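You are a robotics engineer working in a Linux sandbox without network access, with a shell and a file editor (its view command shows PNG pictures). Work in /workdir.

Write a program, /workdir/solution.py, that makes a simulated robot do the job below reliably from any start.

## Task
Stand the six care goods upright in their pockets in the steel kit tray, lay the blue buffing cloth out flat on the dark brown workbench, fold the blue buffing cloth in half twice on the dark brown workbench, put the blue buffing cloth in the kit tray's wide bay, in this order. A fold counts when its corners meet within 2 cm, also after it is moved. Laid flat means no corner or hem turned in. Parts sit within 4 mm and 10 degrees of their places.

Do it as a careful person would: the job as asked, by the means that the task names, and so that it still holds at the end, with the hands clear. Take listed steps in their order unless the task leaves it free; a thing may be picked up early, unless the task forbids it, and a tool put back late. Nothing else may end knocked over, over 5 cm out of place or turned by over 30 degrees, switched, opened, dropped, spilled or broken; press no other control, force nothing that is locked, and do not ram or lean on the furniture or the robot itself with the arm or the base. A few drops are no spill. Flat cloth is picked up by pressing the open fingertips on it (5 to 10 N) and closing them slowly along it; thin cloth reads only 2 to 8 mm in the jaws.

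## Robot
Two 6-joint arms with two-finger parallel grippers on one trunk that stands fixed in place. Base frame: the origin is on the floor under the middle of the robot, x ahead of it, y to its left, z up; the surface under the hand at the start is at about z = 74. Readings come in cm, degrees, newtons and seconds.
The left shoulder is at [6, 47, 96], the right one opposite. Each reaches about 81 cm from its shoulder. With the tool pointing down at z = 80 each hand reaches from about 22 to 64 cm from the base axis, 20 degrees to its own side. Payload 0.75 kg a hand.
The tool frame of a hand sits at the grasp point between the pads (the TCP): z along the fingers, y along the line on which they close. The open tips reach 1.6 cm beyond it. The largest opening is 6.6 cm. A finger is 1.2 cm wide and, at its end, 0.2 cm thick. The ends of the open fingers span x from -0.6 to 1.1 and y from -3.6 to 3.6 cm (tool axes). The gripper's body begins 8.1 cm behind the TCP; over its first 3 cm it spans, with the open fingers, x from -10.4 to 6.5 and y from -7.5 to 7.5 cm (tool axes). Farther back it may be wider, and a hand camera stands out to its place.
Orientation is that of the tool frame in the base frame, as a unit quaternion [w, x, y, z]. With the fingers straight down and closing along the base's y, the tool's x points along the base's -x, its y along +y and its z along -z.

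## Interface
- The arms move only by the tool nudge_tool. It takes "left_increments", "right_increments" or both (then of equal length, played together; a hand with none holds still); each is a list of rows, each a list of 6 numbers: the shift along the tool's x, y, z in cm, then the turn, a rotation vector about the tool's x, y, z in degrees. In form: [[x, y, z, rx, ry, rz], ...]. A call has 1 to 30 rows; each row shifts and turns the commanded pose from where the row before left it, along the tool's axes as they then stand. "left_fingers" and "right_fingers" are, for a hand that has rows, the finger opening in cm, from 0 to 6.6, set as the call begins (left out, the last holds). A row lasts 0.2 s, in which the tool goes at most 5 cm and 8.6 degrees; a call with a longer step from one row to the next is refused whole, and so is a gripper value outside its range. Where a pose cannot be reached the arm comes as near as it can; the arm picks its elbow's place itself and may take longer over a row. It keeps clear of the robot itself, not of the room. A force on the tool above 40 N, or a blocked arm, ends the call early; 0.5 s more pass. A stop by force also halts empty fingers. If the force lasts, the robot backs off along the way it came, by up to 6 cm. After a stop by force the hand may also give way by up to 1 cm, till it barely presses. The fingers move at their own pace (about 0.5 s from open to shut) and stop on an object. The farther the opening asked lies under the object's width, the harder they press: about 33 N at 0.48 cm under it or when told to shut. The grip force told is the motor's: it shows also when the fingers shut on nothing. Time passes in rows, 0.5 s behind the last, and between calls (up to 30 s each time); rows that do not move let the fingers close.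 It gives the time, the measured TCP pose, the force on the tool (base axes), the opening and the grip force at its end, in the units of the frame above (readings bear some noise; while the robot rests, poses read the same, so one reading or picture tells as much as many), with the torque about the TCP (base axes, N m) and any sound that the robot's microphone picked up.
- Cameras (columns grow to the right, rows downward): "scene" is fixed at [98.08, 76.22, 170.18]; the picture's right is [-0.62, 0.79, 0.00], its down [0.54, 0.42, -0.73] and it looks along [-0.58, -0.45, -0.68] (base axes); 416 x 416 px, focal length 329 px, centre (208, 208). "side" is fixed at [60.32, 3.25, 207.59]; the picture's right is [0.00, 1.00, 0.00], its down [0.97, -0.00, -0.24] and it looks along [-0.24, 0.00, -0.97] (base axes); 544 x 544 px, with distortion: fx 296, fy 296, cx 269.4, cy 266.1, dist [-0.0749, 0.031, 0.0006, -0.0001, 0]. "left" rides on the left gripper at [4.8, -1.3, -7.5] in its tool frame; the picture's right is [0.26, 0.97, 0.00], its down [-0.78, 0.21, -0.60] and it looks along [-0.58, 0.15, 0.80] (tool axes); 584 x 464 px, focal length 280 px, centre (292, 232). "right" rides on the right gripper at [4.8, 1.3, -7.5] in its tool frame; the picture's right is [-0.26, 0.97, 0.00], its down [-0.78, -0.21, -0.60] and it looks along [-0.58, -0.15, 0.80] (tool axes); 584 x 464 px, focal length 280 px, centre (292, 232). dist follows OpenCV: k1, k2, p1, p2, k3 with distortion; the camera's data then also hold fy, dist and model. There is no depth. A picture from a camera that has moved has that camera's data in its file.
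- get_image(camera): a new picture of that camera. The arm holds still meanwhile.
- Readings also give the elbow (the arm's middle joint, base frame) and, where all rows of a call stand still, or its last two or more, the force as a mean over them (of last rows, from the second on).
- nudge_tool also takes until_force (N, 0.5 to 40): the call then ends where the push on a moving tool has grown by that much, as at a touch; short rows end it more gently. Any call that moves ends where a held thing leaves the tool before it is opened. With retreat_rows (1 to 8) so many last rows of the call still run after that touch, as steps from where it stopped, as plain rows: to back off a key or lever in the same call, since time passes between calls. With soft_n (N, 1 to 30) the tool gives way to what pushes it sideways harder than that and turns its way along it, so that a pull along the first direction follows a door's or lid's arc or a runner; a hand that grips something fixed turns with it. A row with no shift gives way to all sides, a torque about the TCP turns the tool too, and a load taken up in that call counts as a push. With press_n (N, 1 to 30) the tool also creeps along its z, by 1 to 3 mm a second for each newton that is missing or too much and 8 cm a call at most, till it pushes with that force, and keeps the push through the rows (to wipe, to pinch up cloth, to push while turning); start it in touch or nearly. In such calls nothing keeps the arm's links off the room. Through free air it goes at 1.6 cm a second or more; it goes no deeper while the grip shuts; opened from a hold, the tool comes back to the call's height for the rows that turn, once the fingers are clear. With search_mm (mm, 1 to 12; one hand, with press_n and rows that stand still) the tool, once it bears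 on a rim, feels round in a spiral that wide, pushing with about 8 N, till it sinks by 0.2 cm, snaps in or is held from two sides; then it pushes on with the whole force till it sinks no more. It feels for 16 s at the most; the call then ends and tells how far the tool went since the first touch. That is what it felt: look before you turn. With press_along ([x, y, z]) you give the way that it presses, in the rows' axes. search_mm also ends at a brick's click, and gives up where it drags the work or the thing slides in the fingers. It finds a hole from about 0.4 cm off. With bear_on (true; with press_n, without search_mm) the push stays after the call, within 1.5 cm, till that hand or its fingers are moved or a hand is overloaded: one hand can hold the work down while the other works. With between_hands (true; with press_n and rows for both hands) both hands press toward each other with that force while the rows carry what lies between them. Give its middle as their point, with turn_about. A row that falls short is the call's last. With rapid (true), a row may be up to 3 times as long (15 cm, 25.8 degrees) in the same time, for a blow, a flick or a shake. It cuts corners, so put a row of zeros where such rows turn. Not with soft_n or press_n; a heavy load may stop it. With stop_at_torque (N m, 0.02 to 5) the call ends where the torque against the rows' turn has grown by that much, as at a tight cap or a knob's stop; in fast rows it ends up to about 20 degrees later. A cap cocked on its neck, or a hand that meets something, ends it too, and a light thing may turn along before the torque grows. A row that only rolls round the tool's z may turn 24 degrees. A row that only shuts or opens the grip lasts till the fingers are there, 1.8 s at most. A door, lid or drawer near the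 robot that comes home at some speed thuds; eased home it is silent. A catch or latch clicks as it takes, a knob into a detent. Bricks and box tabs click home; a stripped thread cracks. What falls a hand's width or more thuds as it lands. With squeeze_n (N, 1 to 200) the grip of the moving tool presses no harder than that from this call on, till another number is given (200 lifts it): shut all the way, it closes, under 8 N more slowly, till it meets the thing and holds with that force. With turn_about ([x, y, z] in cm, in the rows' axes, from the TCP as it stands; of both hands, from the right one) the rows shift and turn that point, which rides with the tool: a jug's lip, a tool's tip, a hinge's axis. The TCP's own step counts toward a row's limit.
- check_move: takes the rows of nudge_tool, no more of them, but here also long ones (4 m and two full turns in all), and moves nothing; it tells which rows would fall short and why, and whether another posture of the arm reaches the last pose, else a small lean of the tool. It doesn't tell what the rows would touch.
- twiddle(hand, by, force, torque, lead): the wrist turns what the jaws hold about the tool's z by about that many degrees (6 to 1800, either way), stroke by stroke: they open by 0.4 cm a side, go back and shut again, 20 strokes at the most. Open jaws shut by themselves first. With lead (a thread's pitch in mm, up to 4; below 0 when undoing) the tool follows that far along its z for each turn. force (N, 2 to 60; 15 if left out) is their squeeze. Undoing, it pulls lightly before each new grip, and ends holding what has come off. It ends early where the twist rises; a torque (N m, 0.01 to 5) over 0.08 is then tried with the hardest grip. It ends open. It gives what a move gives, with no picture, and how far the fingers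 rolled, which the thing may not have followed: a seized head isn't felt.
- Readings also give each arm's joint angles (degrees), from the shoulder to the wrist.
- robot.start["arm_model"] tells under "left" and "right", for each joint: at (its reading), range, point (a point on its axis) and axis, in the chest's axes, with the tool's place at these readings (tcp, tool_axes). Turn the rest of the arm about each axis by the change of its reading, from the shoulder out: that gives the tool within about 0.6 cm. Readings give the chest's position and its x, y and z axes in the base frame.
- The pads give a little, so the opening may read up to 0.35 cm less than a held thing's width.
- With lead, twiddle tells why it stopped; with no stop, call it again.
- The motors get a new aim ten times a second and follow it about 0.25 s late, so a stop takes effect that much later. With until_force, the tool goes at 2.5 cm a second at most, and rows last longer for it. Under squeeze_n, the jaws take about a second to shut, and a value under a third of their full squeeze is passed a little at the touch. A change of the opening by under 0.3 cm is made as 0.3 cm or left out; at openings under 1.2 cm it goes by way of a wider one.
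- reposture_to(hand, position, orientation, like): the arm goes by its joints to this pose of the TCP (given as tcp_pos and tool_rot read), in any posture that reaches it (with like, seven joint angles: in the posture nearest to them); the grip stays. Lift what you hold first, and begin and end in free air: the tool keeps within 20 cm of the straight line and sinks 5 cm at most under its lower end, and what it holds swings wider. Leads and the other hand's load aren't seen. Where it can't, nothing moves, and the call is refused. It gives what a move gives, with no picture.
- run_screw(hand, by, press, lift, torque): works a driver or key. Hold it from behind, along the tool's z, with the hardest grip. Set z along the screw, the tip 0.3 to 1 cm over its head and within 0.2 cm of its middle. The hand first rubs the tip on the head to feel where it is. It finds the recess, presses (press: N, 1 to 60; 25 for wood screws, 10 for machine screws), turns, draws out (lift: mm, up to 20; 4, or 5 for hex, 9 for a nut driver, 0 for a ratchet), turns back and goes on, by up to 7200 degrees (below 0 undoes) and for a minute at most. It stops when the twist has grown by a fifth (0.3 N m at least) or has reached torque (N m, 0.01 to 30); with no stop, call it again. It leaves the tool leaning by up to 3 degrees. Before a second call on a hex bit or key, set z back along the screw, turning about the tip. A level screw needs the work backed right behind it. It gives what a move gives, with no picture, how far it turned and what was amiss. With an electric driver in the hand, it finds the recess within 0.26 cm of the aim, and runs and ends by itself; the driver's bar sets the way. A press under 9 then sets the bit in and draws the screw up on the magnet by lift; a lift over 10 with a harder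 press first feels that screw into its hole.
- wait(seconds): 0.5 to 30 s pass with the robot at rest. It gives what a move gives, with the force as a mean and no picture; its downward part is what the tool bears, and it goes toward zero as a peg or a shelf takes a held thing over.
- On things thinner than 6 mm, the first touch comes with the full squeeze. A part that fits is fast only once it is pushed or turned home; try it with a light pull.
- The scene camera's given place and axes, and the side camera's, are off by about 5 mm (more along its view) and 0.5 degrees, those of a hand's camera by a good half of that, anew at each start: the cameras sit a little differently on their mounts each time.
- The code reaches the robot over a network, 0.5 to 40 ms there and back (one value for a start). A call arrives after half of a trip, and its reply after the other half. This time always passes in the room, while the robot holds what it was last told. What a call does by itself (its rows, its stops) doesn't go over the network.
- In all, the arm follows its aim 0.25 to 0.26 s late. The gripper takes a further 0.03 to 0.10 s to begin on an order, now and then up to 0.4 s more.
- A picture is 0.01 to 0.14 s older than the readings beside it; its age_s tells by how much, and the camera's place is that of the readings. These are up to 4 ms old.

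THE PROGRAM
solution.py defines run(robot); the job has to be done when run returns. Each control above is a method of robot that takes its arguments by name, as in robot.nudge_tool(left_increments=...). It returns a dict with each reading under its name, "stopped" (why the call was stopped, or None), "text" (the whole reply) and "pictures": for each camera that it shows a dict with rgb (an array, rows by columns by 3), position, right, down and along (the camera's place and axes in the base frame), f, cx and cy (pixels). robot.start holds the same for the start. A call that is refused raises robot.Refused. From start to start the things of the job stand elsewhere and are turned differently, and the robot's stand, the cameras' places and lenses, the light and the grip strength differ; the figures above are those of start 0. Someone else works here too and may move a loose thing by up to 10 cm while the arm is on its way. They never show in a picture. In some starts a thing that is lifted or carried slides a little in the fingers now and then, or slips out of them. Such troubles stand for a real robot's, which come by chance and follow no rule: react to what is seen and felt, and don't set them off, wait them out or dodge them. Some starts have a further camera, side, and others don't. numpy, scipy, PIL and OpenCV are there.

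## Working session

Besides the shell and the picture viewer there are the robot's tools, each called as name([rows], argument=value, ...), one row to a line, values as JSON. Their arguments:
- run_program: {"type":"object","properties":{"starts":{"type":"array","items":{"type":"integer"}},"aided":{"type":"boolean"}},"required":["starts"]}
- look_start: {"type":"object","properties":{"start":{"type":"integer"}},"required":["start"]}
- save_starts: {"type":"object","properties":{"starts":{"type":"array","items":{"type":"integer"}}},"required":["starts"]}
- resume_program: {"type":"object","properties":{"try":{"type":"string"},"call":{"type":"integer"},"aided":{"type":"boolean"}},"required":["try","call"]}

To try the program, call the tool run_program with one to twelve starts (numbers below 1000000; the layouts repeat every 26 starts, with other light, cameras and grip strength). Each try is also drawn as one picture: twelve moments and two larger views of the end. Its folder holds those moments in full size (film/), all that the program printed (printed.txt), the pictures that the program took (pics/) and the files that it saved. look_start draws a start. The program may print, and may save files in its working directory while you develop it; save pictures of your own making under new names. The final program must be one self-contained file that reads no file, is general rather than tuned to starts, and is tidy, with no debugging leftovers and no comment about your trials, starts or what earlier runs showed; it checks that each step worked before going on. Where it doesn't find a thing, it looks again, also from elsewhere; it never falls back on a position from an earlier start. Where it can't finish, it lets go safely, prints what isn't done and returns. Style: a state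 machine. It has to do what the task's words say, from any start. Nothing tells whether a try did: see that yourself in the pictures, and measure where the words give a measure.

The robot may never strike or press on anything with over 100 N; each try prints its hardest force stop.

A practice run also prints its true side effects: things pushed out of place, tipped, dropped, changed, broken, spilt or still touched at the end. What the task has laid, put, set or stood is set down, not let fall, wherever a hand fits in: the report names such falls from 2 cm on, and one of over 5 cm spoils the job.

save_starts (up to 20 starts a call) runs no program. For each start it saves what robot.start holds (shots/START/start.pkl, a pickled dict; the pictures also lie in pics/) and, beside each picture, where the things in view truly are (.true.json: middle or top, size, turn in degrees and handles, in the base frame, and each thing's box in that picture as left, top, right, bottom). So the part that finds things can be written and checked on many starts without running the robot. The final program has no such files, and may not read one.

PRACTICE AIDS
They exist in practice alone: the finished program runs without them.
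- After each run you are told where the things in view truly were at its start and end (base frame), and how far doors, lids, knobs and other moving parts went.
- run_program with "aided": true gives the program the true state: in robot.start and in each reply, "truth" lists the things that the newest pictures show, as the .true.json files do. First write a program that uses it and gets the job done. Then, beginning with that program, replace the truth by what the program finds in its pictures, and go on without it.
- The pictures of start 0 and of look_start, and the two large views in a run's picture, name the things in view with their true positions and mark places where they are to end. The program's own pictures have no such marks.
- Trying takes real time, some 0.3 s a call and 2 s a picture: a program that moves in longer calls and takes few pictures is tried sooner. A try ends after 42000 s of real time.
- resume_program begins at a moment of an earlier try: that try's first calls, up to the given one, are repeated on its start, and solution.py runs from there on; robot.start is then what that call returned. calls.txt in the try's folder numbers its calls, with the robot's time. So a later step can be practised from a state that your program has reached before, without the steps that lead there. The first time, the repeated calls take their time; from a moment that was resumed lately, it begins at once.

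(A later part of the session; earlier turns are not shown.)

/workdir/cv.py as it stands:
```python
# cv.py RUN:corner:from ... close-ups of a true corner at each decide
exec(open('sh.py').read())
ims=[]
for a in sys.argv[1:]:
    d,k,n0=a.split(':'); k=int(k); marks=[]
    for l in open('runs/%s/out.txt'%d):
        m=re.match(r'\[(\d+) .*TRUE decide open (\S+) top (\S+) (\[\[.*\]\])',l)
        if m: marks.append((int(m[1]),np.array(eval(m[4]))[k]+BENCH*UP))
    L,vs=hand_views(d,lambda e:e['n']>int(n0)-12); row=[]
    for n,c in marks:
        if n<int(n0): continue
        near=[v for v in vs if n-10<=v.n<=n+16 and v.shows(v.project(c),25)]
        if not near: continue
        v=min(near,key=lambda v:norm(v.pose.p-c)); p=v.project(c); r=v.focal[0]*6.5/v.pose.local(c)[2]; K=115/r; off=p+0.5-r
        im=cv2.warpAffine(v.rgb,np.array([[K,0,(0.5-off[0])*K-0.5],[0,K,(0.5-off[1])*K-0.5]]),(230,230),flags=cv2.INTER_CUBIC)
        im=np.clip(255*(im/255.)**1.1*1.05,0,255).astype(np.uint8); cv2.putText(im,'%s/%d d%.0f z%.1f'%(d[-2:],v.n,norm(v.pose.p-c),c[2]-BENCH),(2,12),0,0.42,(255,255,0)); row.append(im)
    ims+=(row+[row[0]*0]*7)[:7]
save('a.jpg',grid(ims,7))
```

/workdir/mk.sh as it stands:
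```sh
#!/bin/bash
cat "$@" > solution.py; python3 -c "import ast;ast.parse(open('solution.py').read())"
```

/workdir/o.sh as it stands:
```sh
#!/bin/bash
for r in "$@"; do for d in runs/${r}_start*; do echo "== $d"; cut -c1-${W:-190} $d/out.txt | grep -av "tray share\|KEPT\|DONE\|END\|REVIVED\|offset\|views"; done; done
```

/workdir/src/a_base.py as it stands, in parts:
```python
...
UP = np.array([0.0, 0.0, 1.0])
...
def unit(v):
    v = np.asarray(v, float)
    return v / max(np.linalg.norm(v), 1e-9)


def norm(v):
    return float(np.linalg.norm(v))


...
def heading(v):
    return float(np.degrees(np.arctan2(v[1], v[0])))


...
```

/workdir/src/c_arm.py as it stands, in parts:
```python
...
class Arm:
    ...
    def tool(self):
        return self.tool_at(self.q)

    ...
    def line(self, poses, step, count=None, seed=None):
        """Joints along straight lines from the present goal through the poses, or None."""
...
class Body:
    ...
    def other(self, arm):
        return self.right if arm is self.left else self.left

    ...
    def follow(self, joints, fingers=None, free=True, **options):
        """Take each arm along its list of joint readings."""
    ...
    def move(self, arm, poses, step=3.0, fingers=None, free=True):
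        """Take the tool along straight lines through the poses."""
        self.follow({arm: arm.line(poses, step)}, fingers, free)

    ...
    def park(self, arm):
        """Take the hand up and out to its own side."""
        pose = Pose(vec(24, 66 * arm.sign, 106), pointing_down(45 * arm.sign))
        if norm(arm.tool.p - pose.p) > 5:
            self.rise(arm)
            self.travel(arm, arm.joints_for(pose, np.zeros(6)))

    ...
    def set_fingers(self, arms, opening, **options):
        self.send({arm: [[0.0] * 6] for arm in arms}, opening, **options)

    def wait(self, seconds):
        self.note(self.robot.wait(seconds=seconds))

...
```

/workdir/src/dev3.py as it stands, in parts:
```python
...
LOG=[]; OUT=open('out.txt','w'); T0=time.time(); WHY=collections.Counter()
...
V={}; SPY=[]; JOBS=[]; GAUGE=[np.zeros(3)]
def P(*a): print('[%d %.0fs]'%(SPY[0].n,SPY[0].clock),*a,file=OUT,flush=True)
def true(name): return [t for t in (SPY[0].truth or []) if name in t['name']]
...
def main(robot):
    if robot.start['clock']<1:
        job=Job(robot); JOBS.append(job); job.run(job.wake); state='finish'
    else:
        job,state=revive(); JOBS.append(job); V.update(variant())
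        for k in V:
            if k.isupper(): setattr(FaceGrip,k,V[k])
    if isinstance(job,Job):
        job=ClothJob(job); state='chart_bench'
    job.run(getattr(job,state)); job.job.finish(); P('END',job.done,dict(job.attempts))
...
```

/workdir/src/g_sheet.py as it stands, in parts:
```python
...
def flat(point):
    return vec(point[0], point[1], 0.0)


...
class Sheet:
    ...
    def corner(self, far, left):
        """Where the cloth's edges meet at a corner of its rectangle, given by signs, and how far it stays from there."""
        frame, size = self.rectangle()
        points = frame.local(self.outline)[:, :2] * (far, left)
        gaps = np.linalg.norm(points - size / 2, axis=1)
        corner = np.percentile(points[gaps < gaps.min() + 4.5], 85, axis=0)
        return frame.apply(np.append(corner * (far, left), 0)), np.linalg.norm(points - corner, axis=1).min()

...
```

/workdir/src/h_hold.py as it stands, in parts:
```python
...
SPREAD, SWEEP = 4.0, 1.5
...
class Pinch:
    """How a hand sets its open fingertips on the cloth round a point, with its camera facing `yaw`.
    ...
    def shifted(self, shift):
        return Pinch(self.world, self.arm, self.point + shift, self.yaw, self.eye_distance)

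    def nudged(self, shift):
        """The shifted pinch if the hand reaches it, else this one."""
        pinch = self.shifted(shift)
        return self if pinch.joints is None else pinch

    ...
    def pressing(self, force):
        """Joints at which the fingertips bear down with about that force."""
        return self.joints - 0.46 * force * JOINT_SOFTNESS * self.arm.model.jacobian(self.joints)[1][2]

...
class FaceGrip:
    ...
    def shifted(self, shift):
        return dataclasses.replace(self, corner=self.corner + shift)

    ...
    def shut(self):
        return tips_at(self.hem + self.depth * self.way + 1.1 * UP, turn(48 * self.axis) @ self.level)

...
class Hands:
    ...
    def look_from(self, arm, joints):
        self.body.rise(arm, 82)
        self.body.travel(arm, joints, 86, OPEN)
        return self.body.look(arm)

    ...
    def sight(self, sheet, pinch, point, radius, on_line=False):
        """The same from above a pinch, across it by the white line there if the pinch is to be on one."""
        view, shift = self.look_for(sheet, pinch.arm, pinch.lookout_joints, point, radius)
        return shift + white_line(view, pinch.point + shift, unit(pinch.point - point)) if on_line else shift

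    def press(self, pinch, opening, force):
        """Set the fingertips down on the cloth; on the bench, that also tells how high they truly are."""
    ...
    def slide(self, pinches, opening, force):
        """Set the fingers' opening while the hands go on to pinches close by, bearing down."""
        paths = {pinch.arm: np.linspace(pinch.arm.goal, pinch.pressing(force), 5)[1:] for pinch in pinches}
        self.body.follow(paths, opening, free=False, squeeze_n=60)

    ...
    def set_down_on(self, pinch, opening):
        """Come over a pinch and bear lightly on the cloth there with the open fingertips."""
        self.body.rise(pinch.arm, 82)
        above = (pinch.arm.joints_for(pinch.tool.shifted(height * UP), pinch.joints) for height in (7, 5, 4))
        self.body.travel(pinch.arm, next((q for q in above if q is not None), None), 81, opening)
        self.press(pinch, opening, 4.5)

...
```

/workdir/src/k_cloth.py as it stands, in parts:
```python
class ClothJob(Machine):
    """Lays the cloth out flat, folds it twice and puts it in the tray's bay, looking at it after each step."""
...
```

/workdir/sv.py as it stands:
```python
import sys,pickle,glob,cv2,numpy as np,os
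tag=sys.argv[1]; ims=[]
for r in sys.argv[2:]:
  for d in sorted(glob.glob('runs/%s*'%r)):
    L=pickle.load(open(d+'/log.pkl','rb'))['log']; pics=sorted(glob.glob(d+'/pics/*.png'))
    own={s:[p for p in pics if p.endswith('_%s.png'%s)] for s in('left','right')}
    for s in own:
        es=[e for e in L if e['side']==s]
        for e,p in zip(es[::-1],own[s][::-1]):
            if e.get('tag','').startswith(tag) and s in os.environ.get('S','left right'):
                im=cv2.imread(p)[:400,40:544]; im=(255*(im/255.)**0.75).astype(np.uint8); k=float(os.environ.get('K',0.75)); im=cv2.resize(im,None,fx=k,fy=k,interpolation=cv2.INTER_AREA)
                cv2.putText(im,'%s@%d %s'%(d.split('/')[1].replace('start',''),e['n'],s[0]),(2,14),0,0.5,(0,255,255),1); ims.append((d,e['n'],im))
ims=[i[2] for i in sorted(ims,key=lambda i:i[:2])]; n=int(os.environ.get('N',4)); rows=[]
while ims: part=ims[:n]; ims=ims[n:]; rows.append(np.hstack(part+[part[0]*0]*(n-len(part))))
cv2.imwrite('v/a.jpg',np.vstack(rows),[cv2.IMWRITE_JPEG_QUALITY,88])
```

View /workdir/v/a.jpg

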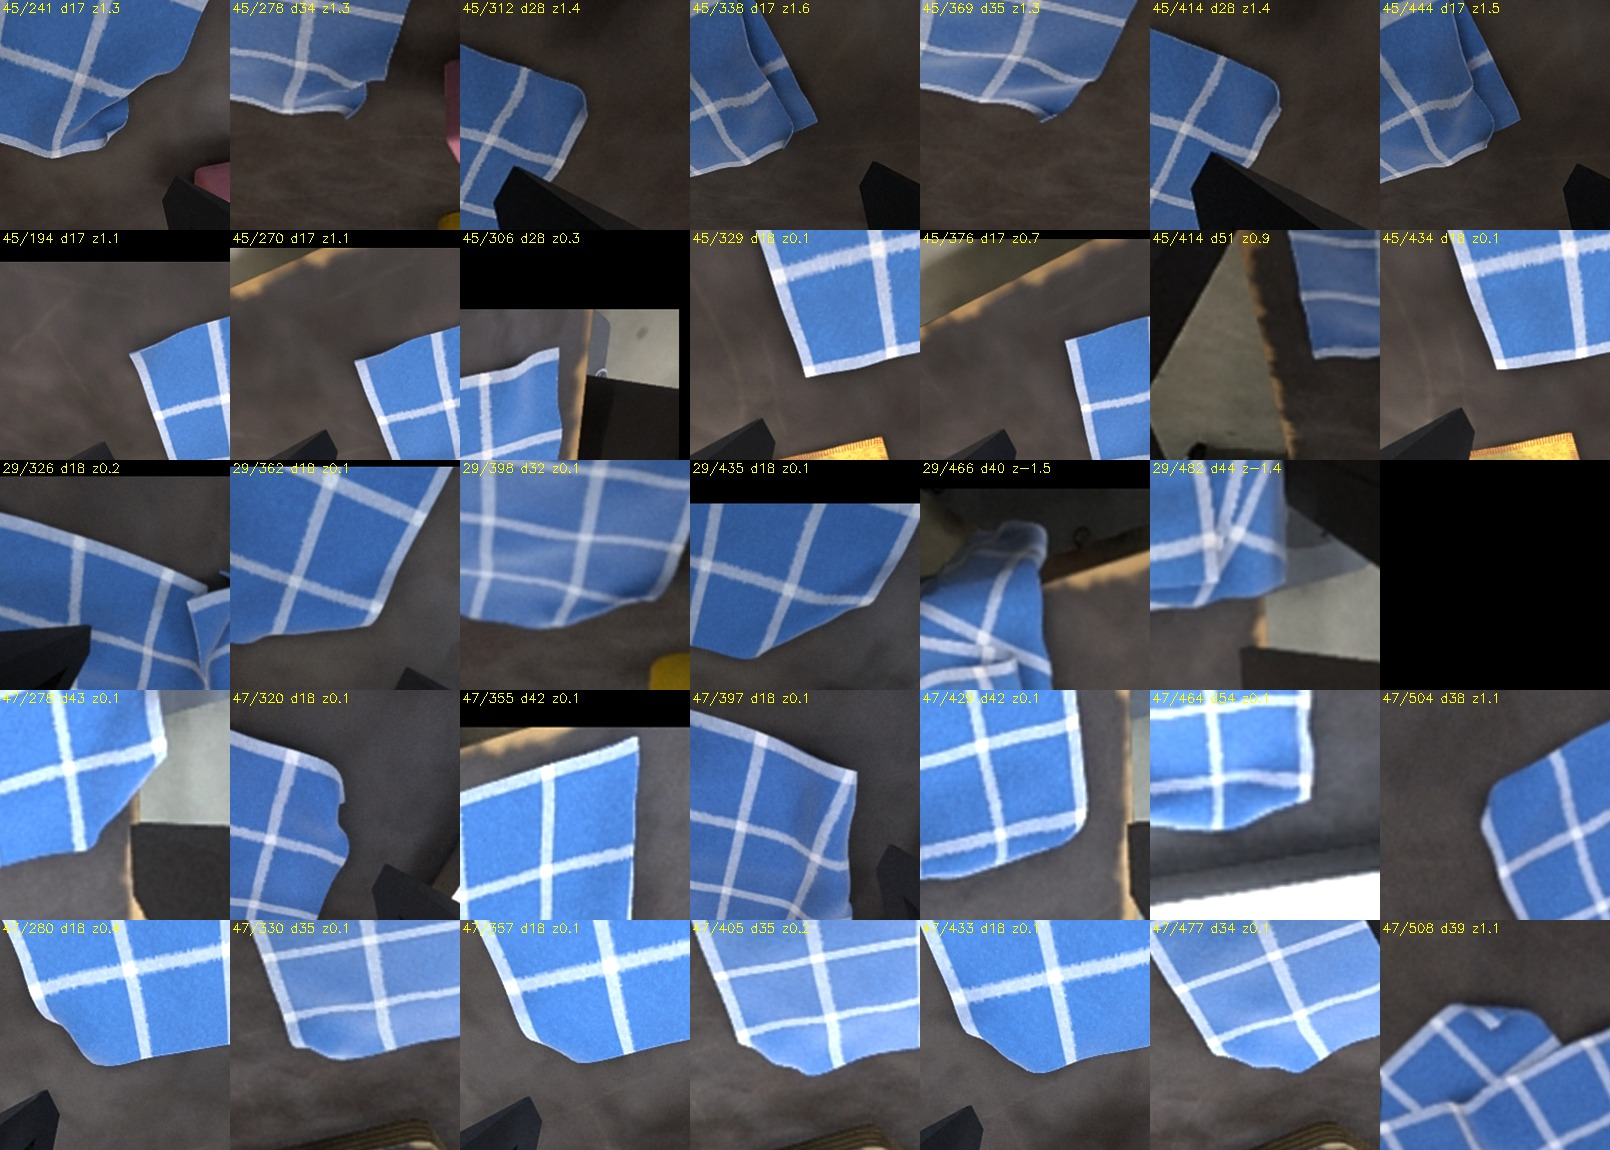

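```bash
cd /workdir
cat > exp/s1.py <<'E'
def cs():
    for cam in JOBS[0].body.fixed_cameras:
        SPY[0].get_image(camera=cam)
        if true('blue'): break
    return np.array(true('blue')[0]['own_corners'])
def lab(s):
    body,hands,sheet=s.body,s.hands,s.sheet; c0=cs(); mid=c0.mean(0)
    mine=[sheet.corner(a,b)[0] for a in(1,-1) for b in(1,-1)]
    for k,(cmd,hold) in V['T'].items():
        c=min(mine,key=lambda p:norm(p-c0[k])); arm=s.left if c[1]>0 else s.right
        inward=unit(unit(flat(c0[(k+1)%4]-c0[k]))+unit(flat(c0[k-1]-c0[k])))
        body.park(body.other(arm))
        pinch=min([Pinch(s.world,arm,c+V.get('deep',4.3)*inward,heading(inward)+f) for f in(90,-90)],key=lambda p:p.cost)
        pinch=pinch.shifted(hands.sight(sheet,pinch,c,6.0))
        hands.press(pinch,SPREAD,7); shut=pinch.nudged(inward*SPREAD/2)
        with contextlib.suppress(Slip): hands.slide([shut],cmd,7)
        with contextlib.suppress(Slip): body.follow({arm:[shut.pressing(4)]+arm.line([shut.tool.shifted(5*UP)],1.5,seed=shut.joints)},None,free=False)
        P('K',k,cmd,hold,'opening',arm.opening,'grip',arm.grip)
        if hold: body.wait(hold)
        P('  held',(cs()[k]-c0[k]).round(1),(cs()[k]-c0[k])@inward) if hold else None
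        body.move(arm,[shut.tool.shifted(0.6*UP)],1.5,free=False)
        body.set_fingers([arm],SPREAD)
        q=pinch.lookout_joints
        hands.look_from(arm,q); LOG[-1]['tag']='set'; d=cs()[k]-c0[k]; P('  free in %.1f z %.1f'%(d@inward,d[2]))
        hands.set_down_on(shut,1.5); hands.slide([shut.nudged(-inward*2.3)],5.5,4)
        hands.look_from(arm,q); LOG[-1]['tag']='set'; d=cs()[k]-c0[k]; P('  ironed in %.1f z %.1f'%(d@inward,d[2]))
ClothJob.fold_once=lab
E
./mk.sh src/[a-k]_*.py src/dev3.py exp/s1.py; printf 'T={1:(0.0,20),0:(0.0,20),2:(0.0,0)}\nT={1:(0.36,20),0:(0.36,20),2:(0.45,20)}' > variants.txt; sed -i 's/if k.isupper(): setattr/if k.isupper() and len(k)>1: setattr/' src/dev3.py
```

```text
(no output)
```

resume_program(try="170_start19", call=229, aided=true)

```text
start 19: the program ran to its end; ended at 557 s after 80 calls; force stops 0; side effects: none; picture: runs/176_start19/film.png
truly, at the start (base frame, cm): steel kit tray middle [40.2, 51.8, 75.4], turned -93.0 degrees; polish bottle middle [73.3, 45.3, 78.4], turned -44.0 degrees; wax jar middle [72.1, 26.5, 76.0], turned -77.0 degrees; buffing bar middle [66.7, 35.7, 77.1], turned 160.0 degrees; buffing bar middle [64.7, 47.3, 77.1], turned -65.0 degrees; scouring block middle [51.5, 22.5, 76.3], turned 120.0 degrees; hand brush middle [60.3, 36.0, 76.5], turned 122.0 degrees; blue buffing cloth middle [42.1, 9.2, 76.1], its own corners [[46.5, 6.1, 74.1], [54.8, 12.2, 74.1], [49.7, 6.5, 76.9], [30.6, 6.1, 74.2]], 19% lying open; dark brown workbench top [60.0, -10.5, 74.0], turned -90.0 degrees; kit tray's wide bay top [40.0, 48.3, 74.4], turned -93.0 degrees
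truly, at the end (base frame, cm): steel kit tray middle [40.2, 51.8, 75.4], turned -93.0 degrees; polish bottle middle [73.3, 45.3, 78.4], turned -44.0 degrees; wax jar middle [72.1, 26.5, 76.0], turned -77.0 degrees; buffing bar middle [66.7, 35.7, 77.1], turned 160.0 degrees; buffing bar middle [64.7, 47.3, 77.1], turned -65.0 degrees; scouring block middle [51.5, 22.5, 76.3], turned 120.0 degrees; hand brush middle [60.3, 36.0, 76.5], turned 122.0 degrees; blue buffing cloth middle [39.3, -1.2, 74.2], its own corners [[53.8, -21.3, 74.1], [24.8, -20.6, 74.5], [24.8, 18.7, 74.9], [53.2, 17.1, 75.5]], 100% lying open; dark brown workbench top [60.0, -10.5, 74.0], turned -90.0 degrees; kit tray's wide bay top [40.0, 48.3, 74.4], turned -93.0 degrees
```

resume_program(try="170_start19", call=229, aided=true)

```text
start 19: the program ran to its end; ended at 580 s after 85 calls; force stops 0; side effects: none; picture: runs/177_start19/film.png
truly, at the start (base frame, cm): steel kit tray middle [40.2, 51.8, 75.4], turned -93.0 degrees; polish bottle middle [73.3, 45.3, 78.4], turned -44.0 degrees; wax jar middle [72.1, 26.5, 76.0], turned -77.0 degrees; buffing bar middle [66.7, 35.7, 77.1], turned 160.0 degrees; buffing bar middle [64.7, 47.3, 77.1], turned -65.0 degrees; scouring block middle [51.5, 22.5, 76.3], turned 120.0 degrees; hand brush middle [60.3, 36.0, 76.5], turned 122.0 degrees; blue buffing cloth middle [42.1, 9.2, 76.1], its own corners [[46.5, 6.1, 74.1], [54.8, 12.2, 74.1], [49.7, 6.5, 76.9], [30.6, 6.1, 74.2]], 19% lying open; dark brown workbench top [60.0, -10.5, 74.0], turned -90.0 degrees; kit tray's wide bay top [40.0, 48.3, 74.4], turned -93.0 degrees
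truly, at the end (base frame, cm): steel kit tray middle [40.2, 51.8, 75.4], turned -93.0 degrees; polish bottle middle [73.3, 45.3, 78.4], turned -44.0 degrees; wax jar middle [72.1, 26.5, 76.0], turned -77.0 degrees; buffing bar middle [66.7, 35.7, 77.1], turned 160.0 degrees; buffing bar middle [64.7, 47.3, 77.1], turned -65.0 degrees; scouring block middle [51.5, 22.5, 76.3], turned 120.0 degrees; hand brush middle [60.3, 36.0, 76.5], turned 122.0 degrees; blue buffing cloth middle [41.4, -3.6, 74.2], its own corners [[56.0, -23.7, 74.1], [26.9, -23.0, 74.5], [27.0, 16.3, 74.1], [55.3, 14.7, 75.5]], 98% lying open; dark brown workbench top [60.0, -10.5, 74.0], turned -90.0 degrees; kit tray's wide bay top [40.0, 48.3, 74.4], turned -93.0 degrees
```

```bash
cd /workdir; ./o.sh 176 177 | grep -v "pressed"; N=6 K=0.6 python3 sv.py set 176_ 177_; ls -la --time-style=full-iso runs/17[67]_start19/out.txt
```

```text
== runs/176_start19
[229 431s] VARIANT T={1:(0.0,20),0:(0.0,20),2:(0.0,0)}
[239 447s] K 1 0.0 20 opening 0.25 grip 6.2
[242 467s]   held [2.8 2.7 4.1] 3.88960978065851
[248 471s]   free in 1.6 z -0.1
[259 481s]   ironed in -2.6 z 0.1
[265 490s] K 0 0.0 20 opening 0.0 grip 25.7
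[268 511s]   held [-2.7 -1.6  0. ] 0.7493692651843734
[274 515s]   free in 0.7 z 0.0
[282 522s]   ironed in -0.7 z 0.0
[291 539s] K 2 0.0 0 opening 0.03 grip 0.0
[297 543s]   free in 1.7 z 0.0
[307 552s]   ironed in -2.5 z 0.8
[309 557s] real 225.43826842308044
== runs/177_start19
[229 431s] VARIANT T={1:(0.36,20),0:(0.36,20),2:(0.45,20)}
[241 449s] K 1 0.36 20 opening 0.34 grip 0.2
[244 469s]   held [2.9 2.8 3.5] 4.030983176452574
[250 473s]   free in 1.1 z 0.0
[258 480s]   ironed in -2.2 z 0.1
[266 492s] K 0 0.36 20 opening 0.37 grip 0.1
[269 512s]   held [-1.8 -1.6  0. ] 0.11894811544026639
[275 516s]   free in 0.1 z 0.0
[285 525s]   ironed in -2.6 z 0.0
[294 543s] K 2 0.45 20 opening 0.43 grip 0.0
[297 563s]   held [ 0.7 -4.1  0. ] 3.482020782090885
[303 567s]   free in 3.5 z 0.0
[312 575s]   ironed in 0.7 z 0.0
[314 580s] real 233.56720852851868
-rw-r--r-- 1 agent agent 1218 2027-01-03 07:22:34.021783252 +0000 runs/176_start19/out.txt
-rw-r--r-- 1 agent agent 1285 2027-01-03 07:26:57.365271315 +0000 runs/177_start19/out.txt
```

View /workdir/v/a.jpg

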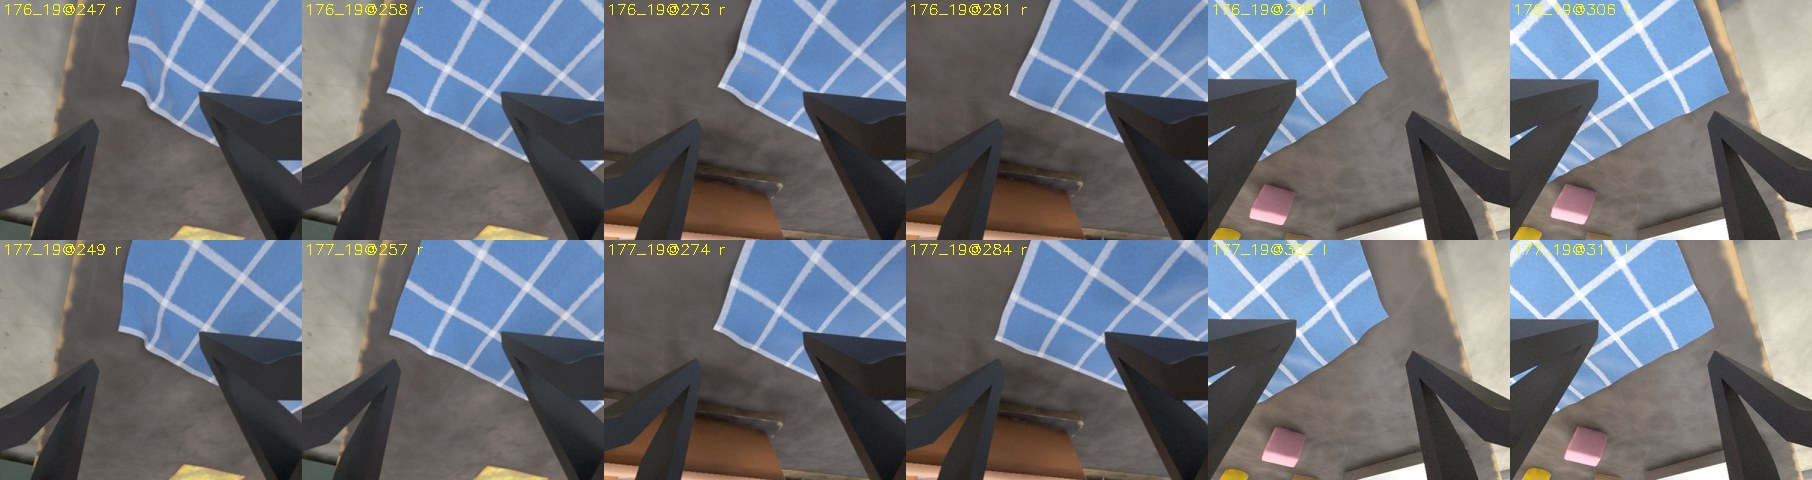

